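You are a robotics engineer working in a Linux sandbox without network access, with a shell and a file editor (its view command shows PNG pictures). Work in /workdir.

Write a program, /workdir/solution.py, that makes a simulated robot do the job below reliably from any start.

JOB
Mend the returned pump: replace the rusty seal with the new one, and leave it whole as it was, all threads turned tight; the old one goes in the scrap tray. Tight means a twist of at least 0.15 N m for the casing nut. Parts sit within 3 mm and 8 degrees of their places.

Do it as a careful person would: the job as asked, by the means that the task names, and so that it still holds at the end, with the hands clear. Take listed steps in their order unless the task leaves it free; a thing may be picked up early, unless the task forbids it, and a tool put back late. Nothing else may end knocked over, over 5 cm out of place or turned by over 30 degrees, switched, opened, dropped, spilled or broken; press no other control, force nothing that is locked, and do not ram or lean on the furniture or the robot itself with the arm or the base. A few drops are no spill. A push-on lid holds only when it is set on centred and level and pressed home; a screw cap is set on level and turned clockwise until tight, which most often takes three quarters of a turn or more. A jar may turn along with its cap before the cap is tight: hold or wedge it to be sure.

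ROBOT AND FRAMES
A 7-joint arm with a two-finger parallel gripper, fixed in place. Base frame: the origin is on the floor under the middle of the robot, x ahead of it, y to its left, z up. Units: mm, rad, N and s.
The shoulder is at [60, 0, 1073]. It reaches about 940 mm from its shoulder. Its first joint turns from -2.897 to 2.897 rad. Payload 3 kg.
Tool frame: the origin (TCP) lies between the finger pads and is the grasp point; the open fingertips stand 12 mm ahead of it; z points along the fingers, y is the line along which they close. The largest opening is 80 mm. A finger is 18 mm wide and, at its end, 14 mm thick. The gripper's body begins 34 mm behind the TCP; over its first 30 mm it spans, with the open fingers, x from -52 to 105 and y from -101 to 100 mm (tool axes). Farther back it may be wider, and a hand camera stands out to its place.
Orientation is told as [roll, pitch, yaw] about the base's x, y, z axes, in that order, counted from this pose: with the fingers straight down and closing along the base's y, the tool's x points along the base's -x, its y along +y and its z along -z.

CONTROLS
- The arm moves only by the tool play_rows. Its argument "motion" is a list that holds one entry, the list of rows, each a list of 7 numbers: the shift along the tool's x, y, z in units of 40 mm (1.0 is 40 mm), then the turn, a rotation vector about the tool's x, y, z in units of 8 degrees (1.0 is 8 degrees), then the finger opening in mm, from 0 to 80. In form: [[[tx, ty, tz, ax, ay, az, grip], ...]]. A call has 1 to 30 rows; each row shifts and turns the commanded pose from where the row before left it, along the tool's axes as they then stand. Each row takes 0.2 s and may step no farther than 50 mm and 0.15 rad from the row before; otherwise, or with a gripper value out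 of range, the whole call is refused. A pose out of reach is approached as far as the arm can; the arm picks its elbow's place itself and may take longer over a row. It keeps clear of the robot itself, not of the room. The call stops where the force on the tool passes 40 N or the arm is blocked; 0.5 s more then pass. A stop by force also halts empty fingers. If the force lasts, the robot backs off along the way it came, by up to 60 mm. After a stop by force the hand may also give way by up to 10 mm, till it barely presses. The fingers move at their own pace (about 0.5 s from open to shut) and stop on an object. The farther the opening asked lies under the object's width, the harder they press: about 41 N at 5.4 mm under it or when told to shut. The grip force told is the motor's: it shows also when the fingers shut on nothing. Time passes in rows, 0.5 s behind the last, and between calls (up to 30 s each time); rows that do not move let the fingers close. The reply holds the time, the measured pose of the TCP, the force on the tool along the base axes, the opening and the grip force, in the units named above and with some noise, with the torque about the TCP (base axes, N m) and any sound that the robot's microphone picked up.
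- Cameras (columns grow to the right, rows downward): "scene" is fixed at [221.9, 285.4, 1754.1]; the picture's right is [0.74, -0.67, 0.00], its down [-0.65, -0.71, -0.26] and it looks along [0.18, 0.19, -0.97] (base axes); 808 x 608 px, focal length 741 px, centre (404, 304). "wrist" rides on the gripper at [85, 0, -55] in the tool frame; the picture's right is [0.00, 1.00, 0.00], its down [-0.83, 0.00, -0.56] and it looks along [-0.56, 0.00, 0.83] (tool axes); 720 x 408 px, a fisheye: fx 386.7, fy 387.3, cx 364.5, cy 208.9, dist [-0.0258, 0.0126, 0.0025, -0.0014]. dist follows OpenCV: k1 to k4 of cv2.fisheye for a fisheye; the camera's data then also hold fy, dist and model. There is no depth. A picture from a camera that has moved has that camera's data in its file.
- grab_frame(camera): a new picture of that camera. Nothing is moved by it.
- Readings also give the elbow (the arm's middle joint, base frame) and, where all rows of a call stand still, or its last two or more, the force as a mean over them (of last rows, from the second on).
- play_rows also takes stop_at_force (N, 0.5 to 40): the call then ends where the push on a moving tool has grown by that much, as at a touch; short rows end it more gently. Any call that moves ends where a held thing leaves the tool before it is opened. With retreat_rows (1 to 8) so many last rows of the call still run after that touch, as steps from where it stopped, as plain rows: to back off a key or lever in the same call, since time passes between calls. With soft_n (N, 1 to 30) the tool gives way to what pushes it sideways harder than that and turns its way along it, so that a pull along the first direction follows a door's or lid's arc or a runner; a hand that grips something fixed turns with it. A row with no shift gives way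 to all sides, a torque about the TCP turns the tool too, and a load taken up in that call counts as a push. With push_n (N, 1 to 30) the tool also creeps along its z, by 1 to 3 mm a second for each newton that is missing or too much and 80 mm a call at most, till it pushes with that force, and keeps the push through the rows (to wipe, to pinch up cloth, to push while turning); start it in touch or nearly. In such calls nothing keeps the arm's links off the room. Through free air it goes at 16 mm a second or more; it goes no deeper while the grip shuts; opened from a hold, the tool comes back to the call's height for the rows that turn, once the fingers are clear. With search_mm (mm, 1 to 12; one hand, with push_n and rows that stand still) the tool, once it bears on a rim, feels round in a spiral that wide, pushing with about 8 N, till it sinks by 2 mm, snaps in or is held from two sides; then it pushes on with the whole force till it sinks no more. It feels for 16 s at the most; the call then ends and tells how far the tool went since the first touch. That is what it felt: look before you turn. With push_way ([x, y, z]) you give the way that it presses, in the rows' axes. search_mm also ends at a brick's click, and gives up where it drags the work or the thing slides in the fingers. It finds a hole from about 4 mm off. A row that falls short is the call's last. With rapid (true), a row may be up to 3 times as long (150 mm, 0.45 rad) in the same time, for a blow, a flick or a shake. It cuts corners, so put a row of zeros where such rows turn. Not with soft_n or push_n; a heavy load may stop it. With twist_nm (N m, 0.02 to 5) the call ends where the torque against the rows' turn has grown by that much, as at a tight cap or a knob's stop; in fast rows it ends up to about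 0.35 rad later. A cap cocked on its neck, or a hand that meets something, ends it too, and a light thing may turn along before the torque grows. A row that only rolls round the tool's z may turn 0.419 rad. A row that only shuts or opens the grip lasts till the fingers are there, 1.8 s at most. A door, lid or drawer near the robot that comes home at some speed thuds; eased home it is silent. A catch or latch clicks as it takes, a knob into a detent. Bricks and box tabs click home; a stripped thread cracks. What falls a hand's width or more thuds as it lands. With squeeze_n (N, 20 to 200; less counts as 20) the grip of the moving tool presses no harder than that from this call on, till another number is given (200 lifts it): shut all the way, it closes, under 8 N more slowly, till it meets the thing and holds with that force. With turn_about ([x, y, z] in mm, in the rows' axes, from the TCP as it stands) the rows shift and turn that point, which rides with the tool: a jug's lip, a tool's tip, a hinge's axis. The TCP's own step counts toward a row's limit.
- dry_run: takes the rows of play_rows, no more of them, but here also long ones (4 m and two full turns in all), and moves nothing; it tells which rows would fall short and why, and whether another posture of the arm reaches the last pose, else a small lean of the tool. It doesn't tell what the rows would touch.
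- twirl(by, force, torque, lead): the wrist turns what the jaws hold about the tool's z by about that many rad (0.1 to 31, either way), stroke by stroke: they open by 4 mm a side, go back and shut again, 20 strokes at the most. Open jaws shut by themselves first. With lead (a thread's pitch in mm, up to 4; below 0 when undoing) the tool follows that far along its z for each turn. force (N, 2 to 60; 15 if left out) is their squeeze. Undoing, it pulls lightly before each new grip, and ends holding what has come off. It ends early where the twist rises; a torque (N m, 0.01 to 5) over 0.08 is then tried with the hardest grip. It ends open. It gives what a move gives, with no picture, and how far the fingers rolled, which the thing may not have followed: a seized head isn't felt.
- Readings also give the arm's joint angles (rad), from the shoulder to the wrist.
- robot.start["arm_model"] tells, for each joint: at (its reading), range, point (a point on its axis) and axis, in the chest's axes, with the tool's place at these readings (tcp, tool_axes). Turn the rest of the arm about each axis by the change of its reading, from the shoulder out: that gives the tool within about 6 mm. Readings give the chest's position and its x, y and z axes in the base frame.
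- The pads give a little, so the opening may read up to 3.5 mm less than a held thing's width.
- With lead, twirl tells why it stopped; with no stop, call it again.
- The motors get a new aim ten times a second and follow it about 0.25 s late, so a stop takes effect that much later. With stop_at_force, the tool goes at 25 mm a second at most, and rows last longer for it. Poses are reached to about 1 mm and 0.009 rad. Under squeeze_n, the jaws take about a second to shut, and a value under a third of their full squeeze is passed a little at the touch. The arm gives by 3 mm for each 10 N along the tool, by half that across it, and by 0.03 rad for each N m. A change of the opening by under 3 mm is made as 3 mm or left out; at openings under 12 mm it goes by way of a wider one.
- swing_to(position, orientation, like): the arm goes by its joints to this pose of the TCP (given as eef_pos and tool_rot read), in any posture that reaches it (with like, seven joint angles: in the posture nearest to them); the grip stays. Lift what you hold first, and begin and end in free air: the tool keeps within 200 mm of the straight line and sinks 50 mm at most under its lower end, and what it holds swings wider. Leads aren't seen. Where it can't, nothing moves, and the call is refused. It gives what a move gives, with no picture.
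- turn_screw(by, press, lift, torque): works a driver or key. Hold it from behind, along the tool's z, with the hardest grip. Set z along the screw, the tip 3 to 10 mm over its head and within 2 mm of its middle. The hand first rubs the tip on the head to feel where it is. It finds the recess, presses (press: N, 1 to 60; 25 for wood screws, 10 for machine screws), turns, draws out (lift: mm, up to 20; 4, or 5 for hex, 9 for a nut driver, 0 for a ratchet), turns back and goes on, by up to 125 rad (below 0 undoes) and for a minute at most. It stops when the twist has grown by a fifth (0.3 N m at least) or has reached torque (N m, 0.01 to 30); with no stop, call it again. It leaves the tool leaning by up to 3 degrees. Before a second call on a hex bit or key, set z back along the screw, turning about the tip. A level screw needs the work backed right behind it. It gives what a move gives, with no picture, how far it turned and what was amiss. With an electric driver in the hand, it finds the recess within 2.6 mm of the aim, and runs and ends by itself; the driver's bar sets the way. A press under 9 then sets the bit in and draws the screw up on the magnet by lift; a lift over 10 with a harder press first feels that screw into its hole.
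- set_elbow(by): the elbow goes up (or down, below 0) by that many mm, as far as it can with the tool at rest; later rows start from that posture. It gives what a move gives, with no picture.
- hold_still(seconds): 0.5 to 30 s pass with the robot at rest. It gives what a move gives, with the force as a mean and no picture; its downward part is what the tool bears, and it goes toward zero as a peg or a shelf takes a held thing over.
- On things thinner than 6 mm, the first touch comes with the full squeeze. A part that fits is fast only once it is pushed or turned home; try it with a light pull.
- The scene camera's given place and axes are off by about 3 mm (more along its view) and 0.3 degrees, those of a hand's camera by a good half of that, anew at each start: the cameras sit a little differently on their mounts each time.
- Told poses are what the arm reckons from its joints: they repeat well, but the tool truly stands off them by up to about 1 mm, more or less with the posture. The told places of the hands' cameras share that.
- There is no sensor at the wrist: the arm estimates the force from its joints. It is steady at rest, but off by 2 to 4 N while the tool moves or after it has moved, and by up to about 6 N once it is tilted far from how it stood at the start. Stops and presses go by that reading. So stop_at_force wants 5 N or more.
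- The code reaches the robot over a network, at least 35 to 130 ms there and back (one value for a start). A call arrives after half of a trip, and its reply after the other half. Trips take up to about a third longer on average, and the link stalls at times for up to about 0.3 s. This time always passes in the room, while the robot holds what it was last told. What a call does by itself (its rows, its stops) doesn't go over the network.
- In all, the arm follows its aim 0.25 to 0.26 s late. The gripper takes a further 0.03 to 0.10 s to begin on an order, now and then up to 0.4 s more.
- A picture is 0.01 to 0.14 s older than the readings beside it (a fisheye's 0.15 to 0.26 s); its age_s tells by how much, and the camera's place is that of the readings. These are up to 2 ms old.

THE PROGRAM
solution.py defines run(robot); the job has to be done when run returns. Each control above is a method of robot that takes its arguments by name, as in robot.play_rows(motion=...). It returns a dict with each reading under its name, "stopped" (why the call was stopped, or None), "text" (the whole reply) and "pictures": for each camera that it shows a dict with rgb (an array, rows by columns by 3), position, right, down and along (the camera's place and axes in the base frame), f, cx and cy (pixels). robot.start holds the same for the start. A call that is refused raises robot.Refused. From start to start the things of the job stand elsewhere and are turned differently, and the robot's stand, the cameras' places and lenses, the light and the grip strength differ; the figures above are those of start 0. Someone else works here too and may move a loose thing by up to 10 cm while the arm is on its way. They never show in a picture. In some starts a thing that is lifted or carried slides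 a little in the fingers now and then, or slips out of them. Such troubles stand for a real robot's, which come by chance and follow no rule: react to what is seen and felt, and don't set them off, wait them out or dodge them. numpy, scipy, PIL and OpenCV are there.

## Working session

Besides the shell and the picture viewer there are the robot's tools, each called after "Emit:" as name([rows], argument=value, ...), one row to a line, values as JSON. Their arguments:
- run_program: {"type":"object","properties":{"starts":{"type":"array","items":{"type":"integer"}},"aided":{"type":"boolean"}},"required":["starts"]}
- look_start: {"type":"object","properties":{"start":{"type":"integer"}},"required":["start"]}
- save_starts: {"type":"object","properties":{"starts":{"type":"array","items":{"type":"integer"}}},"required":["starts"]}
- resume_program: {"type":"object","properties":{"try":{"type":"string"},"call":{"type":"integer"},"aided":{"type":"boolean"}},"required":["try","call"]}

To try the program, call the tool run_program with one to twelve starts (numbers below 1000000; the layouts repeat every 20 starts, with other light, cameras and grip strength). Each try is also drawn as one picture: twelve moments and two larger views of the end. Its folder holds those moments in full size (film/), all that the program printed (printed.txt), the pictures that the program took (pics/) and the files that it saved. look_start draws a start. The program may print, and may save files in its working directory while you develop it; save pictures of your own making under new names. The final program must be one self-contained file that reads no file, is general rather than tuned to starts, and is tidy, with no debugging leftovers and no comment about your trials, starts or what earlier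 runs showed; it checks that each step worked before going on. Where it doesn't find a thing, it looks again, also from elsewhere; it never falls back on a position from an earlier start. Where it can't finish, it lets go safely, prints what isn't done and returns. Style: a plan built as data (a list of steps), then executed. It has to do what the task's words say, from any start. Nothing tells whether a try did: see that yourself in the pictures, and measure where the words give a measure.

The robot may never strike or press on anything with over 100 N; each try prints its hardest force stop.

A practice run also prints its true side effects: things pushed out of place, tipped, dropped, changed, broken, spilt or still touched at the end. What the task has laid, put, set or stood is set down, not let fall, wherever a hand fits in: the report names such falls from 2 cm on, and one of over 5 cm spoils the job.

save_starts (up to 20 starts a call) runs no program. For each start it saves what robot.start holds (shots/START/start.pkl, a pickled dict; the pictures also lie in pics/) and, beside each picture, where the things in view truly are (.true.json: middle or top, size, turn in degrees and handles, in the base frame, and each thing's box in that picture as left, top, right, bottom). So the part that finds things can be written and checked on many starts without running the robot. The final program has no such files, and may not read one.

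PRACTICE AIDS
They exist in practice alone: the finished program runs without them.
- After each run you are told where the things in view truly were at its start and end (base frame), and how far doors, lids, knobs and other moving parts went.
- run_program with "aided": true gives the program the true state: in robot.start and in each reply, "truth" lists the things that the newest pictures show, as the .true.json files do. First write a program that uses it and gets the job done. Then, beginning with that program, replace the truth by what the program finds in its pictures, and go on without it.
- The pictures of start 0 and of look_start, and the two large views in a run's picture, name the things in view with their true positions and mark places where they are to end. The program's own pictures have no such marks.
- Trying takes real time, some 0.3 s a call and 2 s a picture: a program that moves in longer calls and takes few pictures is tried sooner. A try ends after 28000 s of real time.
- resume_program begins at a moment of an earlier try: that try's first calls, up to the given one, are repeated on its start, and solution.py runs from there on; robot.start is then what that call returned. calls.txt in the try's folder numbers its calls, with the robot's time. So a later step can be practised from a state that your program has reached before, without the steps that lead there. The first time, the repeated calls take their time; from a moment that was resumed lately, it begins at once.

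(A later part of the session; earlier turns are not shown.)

```bash
cd /workdir; for d in $(ls -d runs/* | tail -2); do echo $d; grep RES $d/printed.txt | cut -c1-320 | sed 's/\.0,/,/g; s/, / /g; s/; the commanded.*\[/ [/'; done
```

```text
runs/017_start19
RES start [450.  465.4 890.1] [1 -0.3 0.9] [-0.03 0.22 -0.06] [451 466 883.0] 105.0
RES stroke [450.8 465.8 890.9] [2 -1.1 0.8] [0.14 0.32 -0.09] [451 466 883.0] 111.0
RES stroke [450.2 466.  891.9] [1 -1 0.8] [0.25 0.14 0.11] [451 467 883.0] -28.0
RES stroke [450.5 465.7 893.1] [1.3 -0.3 1.4] [-0.04 0.12 -0.19] [451 467 884.0] -127.0
RES stroke [450.5 465.  893.4] [0.9 -0.7 -0.2] [0.02 0.05 -0.07] [451 467 885.0] 150.0
RES stroke [450.8 465.1 893.8] [1.5 -0.1 0.8] [0.1 0.18 -0.19] [451 467 886.0] 56.0
RES stroke [450.1 465.8 895.2] [2.1 0 0.1] [0.01 0.22 -0.11] [451 466 886.0] -39.0
RES stroke [449.7 465.4 895.8] [1.2 -0.9 0.3] [0.11 0.01 -0.15] [451 466 887.0] -126.0
RES pre [450.6 466.1 896.1] [2.5 2 -4.0] [0.04 0.15 -0.05] [451 466 887.0] -45.0
RES step [450.6 466.1 896.1] [3.1 2.1 -4.2] [0.05 0.14 -0.12] [451 466 887.0] -34.0
RES step [450.6 465.9 896.4] [2.4 3 -4.6] [0.01 0.08 0.16] [451 466 888.0] -22.0
RES step [450.6 466.  896.3] [3.4 2.2 -3.8] [0.22 0.27 -0.04] [451 466 887.0] -11.0
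RES step [450.7 466.2 896.3] [3.4 2.5 -3.8] [-0.02 0.11 0.01] [451 466 887.0] 1.0
RES step [450.7 466.2 896.4] [2.7 1.1 -2.8] [-0.01 0.1 0.07] [451 466 887.0] 12.0
RES step [450.6 466.1 896.4] [2.6 3.6 -2.0] [0 0.12 -0.04] [451 466 888.0] 24.0
RES step [450.6 466.1 896.5] [2.9 0.5 -2.5] [0.24 0.09 -0.06] [451 466 888.0] 35.0
RES step [450.4 465.7 896.8] [2.6 3.3 -1.7] [0.4 0 0.18] [451 466 888.0] 47.0
RES step [450.7 466.  896.5] [2 1.7 -3.7] [0.12 0.24 0.0] [451 466 888.0] 58.0
RES step [450.4 465.8 896.7] [3.1 2.1 -3.3] [0.21 0.18 -0.02] [451 466 888.0] 70.0
RES step [450.5 465.9 896.7] [2.4 1.5 -4.8] [0.15 0.03 0.0] [451 466 888.0] 82.0
RES step [450.7 466.  896.7] [2.5 1.7 -3.7] [-0.02 0.13 0.18] [451 466 888.0] 93.0
RES step [450.6 466.  896.7] [2.2 -0.1 -3.7] [0.13 0.11 0.02] [451 466 888.0] 104.0
RES step [450.5 466.  896.8] [2.5 0.2 -5.0] [-0.03 -0.01 -0.01] [451 466 888.0] 116.0
RES step [450.6 466.  896.8] [2.3 0.3 -4.6] [0.23 0.17 -0.15] [451 466 888.0] 128.0
RES step [450.6 466.  896.8] [1.2 0 -2.1] [0.19 0.03 0.1] [451 466 888.0] 139.0
RES step [450.6 466.  896.9] [-0.3 -0.4 -1.7] [-0.14 0 0.07] [451 466 888.0] 151.0
RES step [450.6 466.  897.2] [3.4 2 -2.0] [0.16 0 -0.04] [451 466 888.0] 162.0
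RES step [450.6 466.  897.2] [4.2 2.5 -2.9] [-0.22 0.15 -0.03] [451 466 888.0] 174.0
RES step [450.7 466.  897.2] [2.4 1.2 -2.4] [-0.05 0.03 0.02] [451 466 888.0] -174.0
RES step [450.5 466.1 897.3] [3.7 2.4 -3.2] [0.08 0.24 -0.21] [451 466 888.0] -163.0
RES step [450.5 466.4 897.3] [3.3 2.3 -2.5] [0.05 0.42 0.02] [451 467 888.0] -152.0
RES step [450.2 466.  897.8] [1.7 3.5 -3.2] [0.09 0.07 -0.1] [450 467 888.0] -140.0
runs/018_start19
RES start [450.3 464.9 890.1] [0.6 0.2 0.1] [-0.11 0.16 0.01] [451 465 883.0] -45.0
RES stroke [449.9 465.6 891. ] [0.3 -0.3 0.0] [-0.18 0.07 0.13] [451 465 884.0] -140.0
RES stroke [449.9 465.3 891.9] [0.1 -0.5 -0.9] [-0.01 -0.08 0.0] [451 465 884.0] 131.0
RES stroke [450.3 465.5 892.4] [0.3 -0.1 0.1] [-0.1 -0.02 0.05] [451 466 885.0] 44.0
RES stroke [450.  465.4 893.5] [0.6 -0.2 0.1] [-0.14 0.06 0.0] [451 466 886.0] -48.0
RES stroke [450.5 465.2 893.8] [1.3 0.8 0.5] [-0.15 0.21 -0.1] [451 466 887.0] -141.0
RES stroke [450.  465.7 895.3] [0.9 -1.3 0.2] [-0.05 0.14 0.1] [451 466 887.0] 128.0
RES stroke [450.5 465.3 895.9] [0.6 1.4 0.6] [-0.07 0.02 0.14] [451 466 888.0] 33.0
RES pre [450.5 465.6 895.9] [1.1 -0.6 -5.5] [0.01 0.13 0.0] [451 466 888.0] 114.0
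RES step [450.5 465.4 896.1] [1 -1 -4.6] [-0.05 0.26 -0.03] [451 466 888.0] 125.0
RES step [450.5 465.4 896.1] [1.1 0.7 -5.5] [-0.15 0.22 -0.08] [451 466 888.0] 137.0
RES step [450.5 465.4 896.2] [2 -1.1 -5.8] [0.1 0.13 0.08] [451 466 889.0] 149.0
RES step [450.6 465.4 896.2] [1.2 -0.5 -4.9] [-0.07 0.15 0.16] [451 466 889.0] 160.0
RES step [450.6 465.4 896.2] [0 -0.4 -6.0] [0.04 0.03 -0.08] [451 466 889.0] 172.0
RES step [450.6 465.4 896.3] [-0.4 0.2 -6.7] [-0.01 0.05 -0.04] [451 466 889.0] -177.0
RES step [450.6 465.5 896.3] [0.9 -0.3 -6.4] [0.3 0.08 0.08] [451 466 889.0] -165.0
RES step [450.6 465.5 896.3] [-0.6 0.7 -5.1] [-0.03 -0.06 0.15] [451 466 889.0] -154.0
RES step [450.6 465.5 896.4] [-0.5 0.6 -6.3] [-0.19 0.09 0.04] [451 466 889.0] -142.0
RES step [450.6 465.5 896.4] [0.2 0.5 -6.8] [-0.04 0 0.0] [451 466 889.0] -130.0
RES step [450.6 465.5 896.4] [0 0.3 -5.7] [-0.01 -0.1 -0.09] [451 466 889.0] -119.0
RES step [450.6 465.4 896.5] [0.1 -0.5 -5.9] [-0.06 0.15 -0.01] [451 466 889.0] -107.0
RES step [450.6 465.4 896.5] [0 0.1 -5.5] [-0.19 0.04 0.13] [451 466 889.0] -96.0
RES step [450.6 465.4 896.6] [-0.2 -0.5 -5.8] [-0.27 0.07 -0.23] [451 466 889.0] -84.0
RES step [450.6 465.5 896.6] [-0.9 -0.3 -5.3] [0.06 -0.04 0.22] [451 466 889.0] -73.0
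RES step [450.6 465.5 896.6] [-0.3 -0.2 -6.8] [-0.14 -0.09 0.11] [451 466 889.0] -61.0
RES step [450.5 465.6 896.6] [0.5 -0.7 -7.0] [-0.07 0.02 -0.05] [451 466 889.0] -50.0
RES step [451.1 465.7 898.1] [0.8 -0.1 -0.6] [0.07 0.1 -0.03] [451 466 890.0] -38.0
```

```bash
cd /workdir; ls; ls dev runs; cat dev/lib.py; cat dev/lg.sh; cat dev/mont.py
```

```text
dev
pics
runs
shots
solution.py
start0
dev:
e1.py
e10.py
e11.py
e12.py
e13.py
e14.py
e15.py
e2.py
e3.py
e4.py
e5.py
e6.py
e7.py
e8.py
e9.py
lg.sh
lib.py
mont.py

runs:
002_start0
003_start19
004_start19
005_start19
006_start19
007_start19
008_start19
009_start19
010_start19
011_start19
012_start19
013_start19
014_start19
015_start19
016_start19
017_start19
018_start19
import numpy as np, cv2, pickle, time
from scipy.spatial.transform import Rotation as Rot
DOWN = np.diag([-1.0, 1.0, -1.0])
def rot_of(rpy): return Rot.from_euler('xyz', rpy).as_matrix() @ DOWN
def rpy_of(R): return Rot.from_matrix(R @ DOWN).as_euler('xyz')
def down(yaw, tilt=0.0):
    return rot_of([0,0,yaw]) @ Rot.from_euler('y', tilt).as_matrix()
class Arm:
    def __init__(s, robot):
        s.r = robot; s.last = robot.start; s.grip = 80.0; s.n=0
        s.truth = robot.start.get('truth'); s.sync()
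    def sync(s): s.cp, s.cR = s.p, s.R; s.var=1.0
    def fuse(s):
        k=s.var/(s.var+1.0); s.var=s.var*(1-k)+0.05
        s.cp=s.cp+k*(s.p-s.cp); s.cR=s.cR@Rot.from_rotvec(k*Rot.from_matrix(s.cR.T@s.R).as_rotvec()).as_matrix()
    def fly(s,p,R=None,grip=None,n=1):
        R=down(yaw_of(s.cR)) if R is None else R
        for i in range(n):
            s.move(p,R,grip); s.fuse()
            if np.linalg.norm(s.p-p)<0.5: break
    @property
    def p(s): return np.array(s.last['eef_pos'], float)
    @property
    def R(s): return rot_of(s.last['tool_rot'])
    def call(s, name, **kw):
        t0=time.time()
        r = getattr(s.r, name)(**kw)
        if 'eef_pos' in r: s.last = r
        if r.get('truth'): s.truth = r['truth']
        s.n+=1
        print('#',s.n,name,{k:v for k,v in kw.items() if k!='motion'}, 'rows', len(kw['motion'][0]) if 'motion' in kw else '', '%.1fs'%(time.time()-t0), list(r.get('pictures',{}) or {}))
        tx=' | '.join(l for l in r['text'].split('\n') if not l.startswith(('chest','elbow','joints allow')))
        for x,y in (('tool_rot','rot'),('grip_width','w'),('grip_force','gf'),('joint angles','q'),('eef_pos','p'),('moment','m'),(', ',' ')): tx=tx.replace(x,y)
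        print('    ', tx)
        return r
    def rows(s, p, R, grip, step=45.0, turn=0.14, p0=None, R0=None):
        p0 = s.p if p0 is None else p0; R0 = s.R if R0 is None else R0
        rv = Rot.from_matrix(R0.T @ R).as_rotvec(); d = np.asarray(p, float) - p0
        n = int(max(1, np.ceil(np.linalg.norm(d)/step), np.ceil(np.linalg.norm(rv)/turn)))
        out = []
        for i in range(n):
            Ri = R0 @ Rot.from_rotvec(rv*i/n).as_matrix()
            out.append([*(Ri.T @ d / n / 40.0), *(rv / n / np.radians(8)), grip])
        return [[float(v) for v in r] for r in out]
    def move(s, p, R=None, grip=None, step=45.0, **kw):
        R = s.cR if R is None else R
        if grip is not None: s.grip = grip
        rows = s.rows(p, R, s.grip, step, p0=s.cp, R0=s.cR)
        s.cp, s.cR = np.array(p,float), R
        for i in range(0, len(rows), 30):
            r = s.call('play_rows', motion=[rows[i:i+30]], **kw)
            if r['stopped']: break
        if r['stopped'] or 'push_n' in kw or 'soft_n' in kw: s.sync()
        return r
    def jaws(s, grip, n=1, **kw):
        s.grip = grip
        return s.call('play_rows', motion=[[[0,0,0,0,0,0,grip]]*n], **kw)
    def snap(s, name, cam='wrist'):
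        r = s.call('grab_frame', camera=cam)
        pic = r['pictures'][cam]
        cv2.imwrite(name+'.png', pic['rgb'][:,:,::-1])
        pickle.dump(dict(pic=pic, p=s.p, R=s.R, truth=r.get('truth'), grip=s.last['grip_width']), open(name+'.pkl','wb'))
        return pic
    def view(s, target, dist, yaw, tilt=0.0):
        R = down(yaw, tilt)
        cam = np.array([85,0,-55.]); al = np.array([-0.5636,0,0.826])
        return np.asarray(target,float) - R @ (cam + al*dist), R
def things(truth, name):
    if isinstance(truth, dict): truth = truth['things']
    return [t for t in truth if t['name']==name]
def show(a, *names):
    for t in a.truth:
        if any(n in t['name'] for n in names): print('       T', t['name'], t.get('centre'), 'yaw', t['yaw'], 'tilt', t.get('tilt'), t.get('foot_top_z'), t.get('size'))
def yaw_of(R): return rpy_of(R)[2]
def roll(a, ang, grip, pre=(), post=(), rate=0.41, **kw):
    n = int(np.ceil(abs(ang)/rate))
    rows = list(pre) + [[0,0,0,0,0,float(ang/n/np.radians(8)),grip]]*n + list(post)
    r = a.call('play_rows', motion=[rows], **kw)
    a.cR = a.cR @ Rot.from_rotvec([0,0,ang]).as_matrix()
    a.cp = a.cp + a.cR @ np.array([0,0,40*sum(x[2] for x in rows)])
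    a.grip = rows[-1][6]
    if r['stopped'] or 'push_n' in kw or 'soft_n' in kw: a.sync()
    return r
def G(g, dz=0.0): return [0,0,dz/40,0,0,0,g]
def q7(a): return a.last['joint angles'][6]

def stroke(a, ang, opening, dz):
    n = int(np.ceil(abs(ang)/0.415)); w=float(ang/n/np.radians(8))
    rows=[G(0)]+[[0,0,0,0,0,w,0]]*n+[G(opening)]+[[0,0,0,0,0,-w,opening]]*n+[G(opening,dz)]
    r=a.call('play_rows', motion=[rows]); a.cp=a.cp+a.cR@[0,0,dz]; a.grip=opening
    if r['stopped']: a.sync()
def unscrew(a, xy, z, opening, strokes=7):
    a.move([xy[0],xy[1],z+60],grip=opening)
    roll(a, 1.6-q7(a), opening)
    a.move([xy[0],xy[1],z], stop_at_force=8)
    for k in range(strokes): stroke(a,-4.8,opening,-0.76)
    for k in range(5):
        roll(a, -4.8, 0, pre=[G(0)], post=[G(0,-0.76)])
        z0=a.p[2]; p=a.cp
        a.move(p+[0,0,3])
        if a.p[2]-z0>1.5: break
        a.move(p)
        roll(a, 4.8, opening, pre=[G(opening)])
    a.move(a.cp+[0,0,35], stop_at_force=12)

def Z(p,z): return np.array([p[0],p[1],z],float)
def cen(a,name,i=0): return np.array(things(a.truth,name)[i]['centre'],float)
#!/bin/bash
# compact log: lg.sh file
python3 - "$1" <<'PY'
import sys,re
t=open(sys.argv[1]).read()
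t=re.sub(r' \| q: \[[^]]*\]','',t); t=re.sub(r'\n     t:',' t:',t); t=re.sub(r'#.*grab_frame.*\n.*taken\n','',t)
t=re.sub(r'stopped in row (\d+): the force on the tool changed[^|\n]*',r'TOUCH\1',t); t=re.sub(r'play_rows (\{\} )?','',t)
t=re.sub(r'\] \[[\d., ]*\]\n',']\n',t); t=t.replace('.0,',',').replace('.0]',']').replace('stop_at_force','saf').replace('force','F').replace("'",'').replace(' | ',' ')
print(t)
PY
import sys, cv2, numpy as np
# usage: mont.py out cols scale files...
out, cols, sc = sys.argv[1], int(sys.argv[2]), float(sys.argv[3])
ims=[]
for f in sys.argv[4:]:
    crop=None
    if '@' in f:
        f,c=f.split('@'); crop=[int(v) for v in c.split(',')]
    im=cv2.imread(f)
    if crop: im=im[crop[1]:crop[3],crop[0]:crop[2]]
    im=cv2.resize(im,None,fx=sc,fy=sc,interpolation=cv2.INTER_CUBIC)
    cv2.putText(im,'/'.join(f.split('/')[-2:]),(5,15),0,0.5,(255,255,255),1)
    ims.append(im)
h=max(i.shape[0] for i in ims); w=max(i.shape[1] for i in ims)
rows=(len(ims)+cols-1)//cols
W=np.zeros((rows*h,cols*w,3),np.uint8)
for k,i in enumerate(ims): W[k//cols*h:k//cols*h+i.shape[0],k%cols*w:k%cols*w+i.shape[1]]=i
cv2.imwrite(out,W)
```

```bash
cd /workdir; for f in dev/e6.py dev/e8.py dev/e9.py dev/e12.py dev/e13.py dev/e14.py dev/e15.py; do echo "=== $f"; cat $f; done 2>&1 | head -500
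```

```text
=== dev/e6.py
def run(robot):
    a = Arm(robot)
    sc = robot.start['pictures']['scene']
    P = sc['position'] + sc['along']*430 - sc['down']*0
    al=sc['along']; az=np.arctan2(al[1],al[0]); print(P,al,az)
    P=np.array([560,90,1130.])
    d=P+[0,0,60]-sc['position']; az=np.arctan2(d[1],d[0]); el=np.arctan2(-d[2],np.hypot(d[0],d[1]))
    h=np.array([-np.sin(az),np.cos(az),0])
    T=Rot.from_rotvec(h*el).as_matrix()
    for i,y in enumerate((az-np.pi/2, az)):
        a.move(P, T@down(y), 36); a.snap('h%d'%i,'scene')
    a.move(P, down(az-np.pi/2), 36)
    T=Rot.from_rotvec(h*(el-1.2)).as_matrix()
=== dev/e8.py
def run(robot):
    a = Arm(robot); a.grip=36
    c = np.array([417.4,431.2,0])
    R = down(np.radians(107))
    a.fly(Z(c,860),R); a.fly(Z(c,849.5),R,n=2)
    a.jaws(0); show(a,'rusty','pump')
    for k in range(4):
        a.move(a.cp+[0,0,2.5]); show(a,'rusty','pump')
    a.move(Z(c,930),stop_at_force=25); a.snap('s1')
    a.fly(*a.view(Z(c,850), 190, np.radians(107))); a.snap('empty')
    t=np.array([636,368,744.])
    a.fly(Z(t,930),R); a.fly(Z(t,775),R); a.move(Z(t,755),stop_at_force=5); show(a,'rusty'); a.jaws(36); a.fly(Z(t,830),R); a.snap('tray'); a.fly(Z(t,940),R); show(a,'rusty')
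    def pick(s,z,op,name,R=R):
        a.fly(Z(s,940),R,op); a.fly(Z(s,z+60),R); a.snap('g_'+name); a.fly(Z(s,z+15),R); a.fly(Z(s,z),R,n=2); a.jaws(0); show(a,name); a.fly(Z(s,940),R); a.snap('h_'+name); show(a,name)
    def press(z,name,F):
        for k in range(12):
            r=a.move(a.cp-[0,0,1.5]); show(a,name,'pump')
            if r['force'][2]>F: break
    pick(cen(a,'new seal'),758.5,40,'new')
    a.fly(Z(c,940),R); a.fly(Z(c,890),R,n=3); a.snap('n0'); show(a,'new')
    a.move(Z(c,849),stop_at_force=6); show(a,'new','pump'); a.snap('n1')
    a.move(Z(c,843),stop_at_force=15); show(a,'new','pump')
    a.jaws(36); a.fly(Z(c,940),R); show(a,'new','pump'); a.snap('n2')
    pick(cen(a,'vaned impeller'),754,70,'vaned')
    a.fly(Z(c,940),R); a.fly(Z(c,885),R,n=3); show(a,'vaned')
    a.move(Z(c,855),stop_at_force=6); show(a,'vaned','pump')
    a.jaws(68); a.fly(Z(c,940),R); show(a,'vaned','pump'); a.snap('v2')
    pick(cen(a,'impeller clip'),754,30,'clip')
    a.fly(Z(c,940),R); a.fly(Z(c,887),R,n=3); show(a,'clip')
    a.move(Z(c,865),stop_at_force=6); show(a,'clip','pump')
    press(0,'clip',22)
    a.jaws(30); a.fly(Z(c,940),R); show(a,'clip','pump'); a.snap('k2')
    R=down(np.radians(45))
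    s=np.array([332,615.3]); a.fly(Z(s,940),R,45); a.fly(Z(s,860),R); a.snap("g_cover"); a.fly(Z(s,801),R,n=2); a.jaws(0); a.fly(Z(s,1000),R); a.snap("h_cover"); show(a,"cover"); a.fly(Z(c,1000),R); a.fly(Z(c,960),R,n=3); a.snap("c3"); a.fly(Z(c,922),R,n=3); a.snap("c4"); show(a,"cover","pump")
    a.move(Z(c,885),stop_at_force=10); show(a,"cover","pump"); a.jaws(45); a.fly(Z(c,960),R); a.snap("c5"); show(a,"cover","pump")
=== dev/e9.py
def run(robot):
    a = Arm(robot); a.grip=36
    c = np.array([417.5,431.2,0])
    R = down(np.radians(107))
    s=cen(a,'new seal')
    a.fly(Z(s,940),R,40); a.fly(Z(s,775),R); a.fly(Z(s,753.5),R,n=2); a.jaws(0); a.fly(Z(s,940),R); a.snap('h'); show(a,'new')
    a.fly(Z(c,940),R); a.fly(Z(c,882),R,n=3); show(a,'new')
    for dx,dy in [(0,0),(1,0),(-1,0),(0,1),(0,-1),(2,0),(-2,0),(0,2),(0,-2)]:
        p=c+[dx,dy,0]
        a.fly(Z(p,881),R,n=2); cp,cR=a.cp,a.cR
        a.move(Z(p,868),stop_at_force=5,step=2); print('TOUCH',dx,dy,a.p); show(a,'new')
        a.cp=Z(cp,a.p[2]); a.cR=cR; a.var=0.3
        a.fly(Z(p,881),R)
=== dev/e12.py
def run(robot):
    a = Arm(robot); a.grip=0
    def out(tag):
        t=things(a.truth,'casing nut')[0]; p=things(a.truth,'returned pump')[0]
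        print('RES',tag,a.p,round(np.degrees(yaw_of(a.R)),1),a.last['force'],a.last['moment'],a.last['grip_width'],t['centre'],t['yaw'],t['tilt'],'pump',p['yaw'],(a.last['stopped'] or '')[:90], [l for l in a.last['text'].split('\n') if 'heard' in l or 'went' in l or 'roll' in l or 'mean' in l])
    n=np.array([450.0,465.2,0]); out('start')
    a.fly(Z(n,940),down(np.radians(45))); out('carry')
    if a.last['grip_width']<15: return
    roll(a,-2.8-q7(a),0); a.fly(Z(n,908),n=2)
    a.call('play_rows',motion=[[G(0)]*2],push_n=5,search_mm=3); a.sync(); out('search')
    if a.last['grip_width']<15 or a.p[2]>898: return
    a.move(a.cp-[0,0,1.0]); out('pre')
    roll(a,4.0,0); out('first')
    z=a.p[2]; a.move(a.cp+[0,0,3]); out('pull'); a.move(a.cp-[0,0,2.6]); 
    roll(a,-4.8,33,pre=[G(33)]); out('back')
    for k in range(6):
        stroke(a,4.8,33,0.76); out('stroke')
    a.jaws(0)
    roll(a,4.0,0,twist_nm=0.3); out('to 36.8')
    roll(a,-3.0,33,pre=[G(33)]); out('back'); a.jaws(0); out('shut')
    for k in range(22):
        roll(a,0.1,0); out('step')
=== dev/e13.py
def run(robot):
    a = Arm(robot); a.grip=0
    def out(tag):
        t=things(a.truth,'casing nut')[0]; p=things(a.truth,'returned pump')[0]
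        print('RES',tag,a.p,round(np.degrees(yaw_of(a.R)),1),a.last['force'],a.last['moment'],a.last['grip_width'],t['centre'],t['yaw'],t['tilt'],'pump',p['centre'],p['yaw'],(a.last['stopped'] or '')[:120], [l for l in a.last['text'].split('\n') if 'heard' in l or 'went' in l or 'roll' in l])
    out('start')
    roll(a,-1.5,33,pre=[G(33)]); out('back'); a.jaws(0); out('shut')
    for k in range(20):
        roll(a,0.12,0); out('step')
    a.jaws(33); out('open')
=== dev/e14.py
def run(robot):
    a = Arm(robot); a.grip=33
    def out(tag):
        t=things(a.truth,'casing nut')[0]; p=things(a.truth,'returned pump')[0]
        print('RES',tag,a.p,round(np.degrees(yaw_of(a.R)),1),a.last['force'],a.last['moment'],a.last['grip_width'],a.last['grip_force'],t['yaw'],'pump',p['yaw'],(a.last['stopped'] or '')[:150], [l for l in a.last['text'].split('\n') if 'heard' in l or 'went' in l or 'roll' in l or 'twist' in l])
    out('start')
    p,R=a.p,a.R
    for g in (33,0):
        for tw in (0.1,0.15,0.2,0.25,0.3,0.4,0.5,0.7):
            a.move(p,R,33); a.jaws(g)
            roll(a,1.0,g,rate=0.1,twist_nm=tw); out('g%d tw%.2f'%(g,tw)); a.jaws(33)
    a.move(p,R,33)
    for tq in (0.2,0.3,0.5):
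        a.call('twirl',by=1.5,lead=1.0,force=30,torque=tq); out('twirl %.2f'%tq)
=== dev/e15.py
def run(robot):
    a = Arm(robot); a.grip=33
    def nut(): return min(things(a.truth,'casing nut'), key=lambda t: np.hypot(t['centre'][0]-451,t['centre'][1]-466))
    def out(tag):
        t=nut(); print('RES',tag,a.p,a.last['force'],a.last['moment'],t['centre'],t['yaw'])
    n=np.array([450.2,465.3,0])
    if a.p[2]>1000:
        a.fly(Z(n,960),down(np.pi/4),33)
    roll(a,1.5-q7(a),33); a.fly(Z(n,890.3),n=2); out('start')
    for k in range(7): stroke(a,-4.8,33,-0.76); out('stroke')
    a.jaws(0); a.move(a.cp+[0,0,2.5]); z=a.p[2]
    roll(a,-1.4,0); out('pre')
    for k in range(28):
        roll(a,-0.2,0); out('step')
        if a.p[2]-z>1.5 : break
```

```bash
cd /workdir; python3 dev/mont.py /tmp/m.png 2 1 start0/pics/000_scene.png start0/pics/000_wrist.png runs/002_start0/near0.png runs/002_start0/top.png; cat shots/0/pics/000_scene.true.json | head -150; ls runs/009_start19 runs/008_start19 runs/006_start19
```

```text
{"time_s": 0.0, "things": [{"name": "new seal", "centre": [388.0, 747.0, 747.0], "size": [25.0, 25.0, 14.0], "yaw": 158.0, "tilt": 0, "foot_top_z": [740.0, 754.0], "box": [271, 173, 290, 192]}, {"name": "casing cover", "centre": [390.0, 475.0, 862.0], "size": [101.0, 91.0, 64.0], "yaw": -45.0, "tilt": 0, "foot_top_z": [830.0, 894.0], "box": [368, 266, 441, 333]}, {"name": "casing nut", "centre": [416.0, 501.0, 883.0], "size": [22.0, 22.0, 14.0], "yaw": -45.0, "tilt": 0, "foot_top_z": [876.0, 890.0], "box": [398, 248, 417, 268]}, {"name": "casing nut", "centre": [335.0, 479.0, 883.0], "size": [22.0, 22.0, 14.0], "yaw": -45.0, "tilt": 0, "foot_top_z": [876.0, 890.0], "box": [361, 303, 380, 323]}, {"name": "casing nut", "centre": [394.0, 420.0, 883.0], "size":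 [22.0, 22.0, 14.0], "yaw": -45.0, "tilt": 0, "foot_top_z": [876.0, 890.0], "box": [430, 306, 449, 326]}, {"name": "scrap", "top": [601.0, 403.0, 744.0], "size": [124.0, 94.0], "yaw": -45.0}]}runs/006_start19:
c0.pkl
c0.png
c1.pkl
c1.png
c2.pkl
c2.png
c2s.pkl
c2s.png
calls.txt
film
film.png
near0.pkl
near0.png
pics
printed.txt
side.pkl
side.png
solution.py
top.pkl
top.png

runs/008_start19:
calls.txt
film
film.png
i0.pkl
i0.png
i1.pkl
i1.png
i_near.pkl
i_near.png
i_top.pkl
i_top.png
k0.pkl
k0.png
k1.pkl
k1.png
p_clip.pkl
p_clip.png
p_vaned.pkl
p_vaned.png
pics
printed.txt
s0.pkl
s0.png
s0s.pkl
s0s.png
s_near.pkl
s_near.png
s_top.pkl
s_top.png
solution.py

runs/009_start19:
c3.pkl
c3.png
c4.pkl
c4.png
c5.pkl
c5.png
calls.txt
empty.pkl
empty.png
film
film.png
g_clip.pkl
g_clip.png
g_cover.pkl
g_cover.png
g_new.pkl
g_new.png
g_vaned.pkl
g_vaned.png
h_clip.pkl
h_clip.png
h_cover.pkl
h_cover.png
h_new.pkl
h_new.png
h_vaned.pkl
h_vaned.png
k2.pkl
k2.png
n0.pkl
n0.png
n1.pkl
n1.png
n2.pkl
n2.png
pics
printed.txt
s1.pkl
s1.png
solution.py
tray.pkl
tray.png
v2.pkl
v2.png
```

View /tmp/m.png

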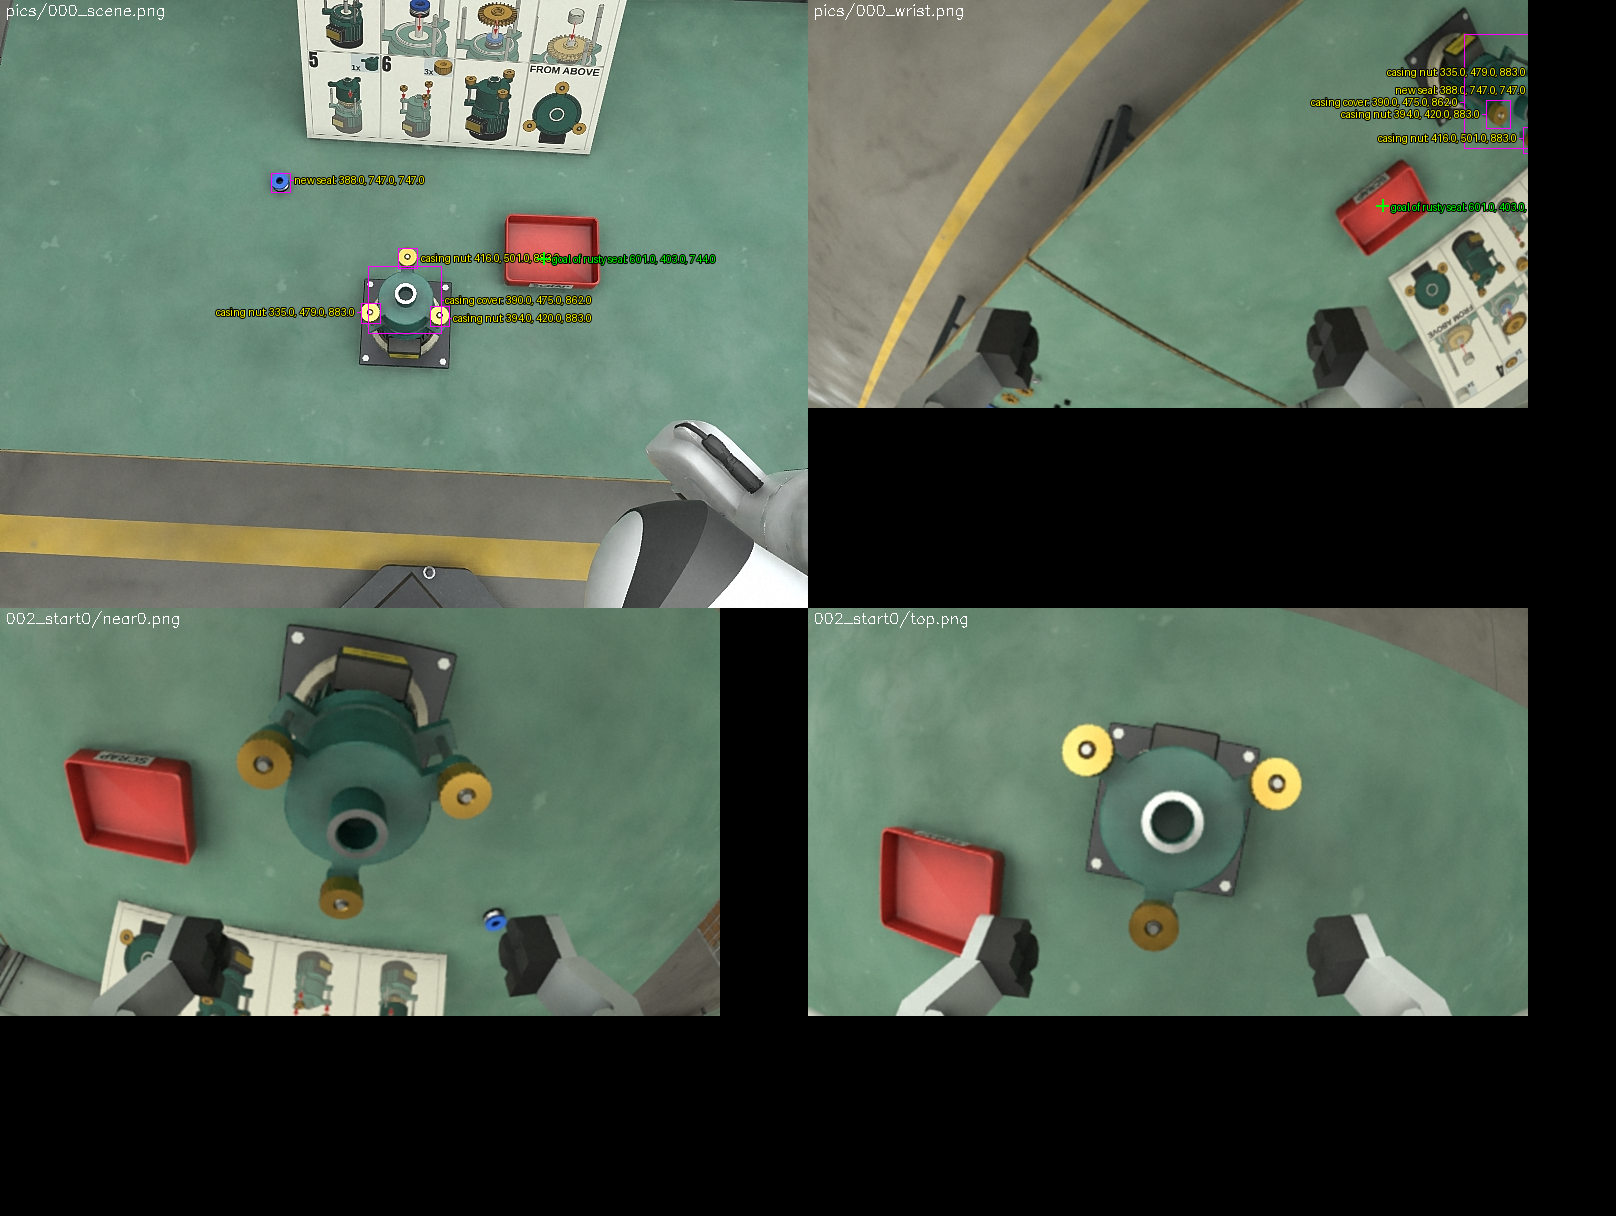

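```bash
cd /workdir; python3 dev/mont.py /tmp/m.png 3 0.9 runs/006_start19/c0.png runs/006_start19/c1.png runs/006_start19/c2.png runs/008_start19/{k0,k1,p_clip,i_near,i_top,i0,p_vaned,s_near,s_top}.png;  python3 dev/mont.py /tmp/m2.png 3 0.9 runs/009_start19/{empty,tray,g_new,h_new,n0,n2,g_vaned,h_vaned,g_clip,h_clip,g_cover,h_cover,c3,c4,c5}.png
```

```text
(no output)
```

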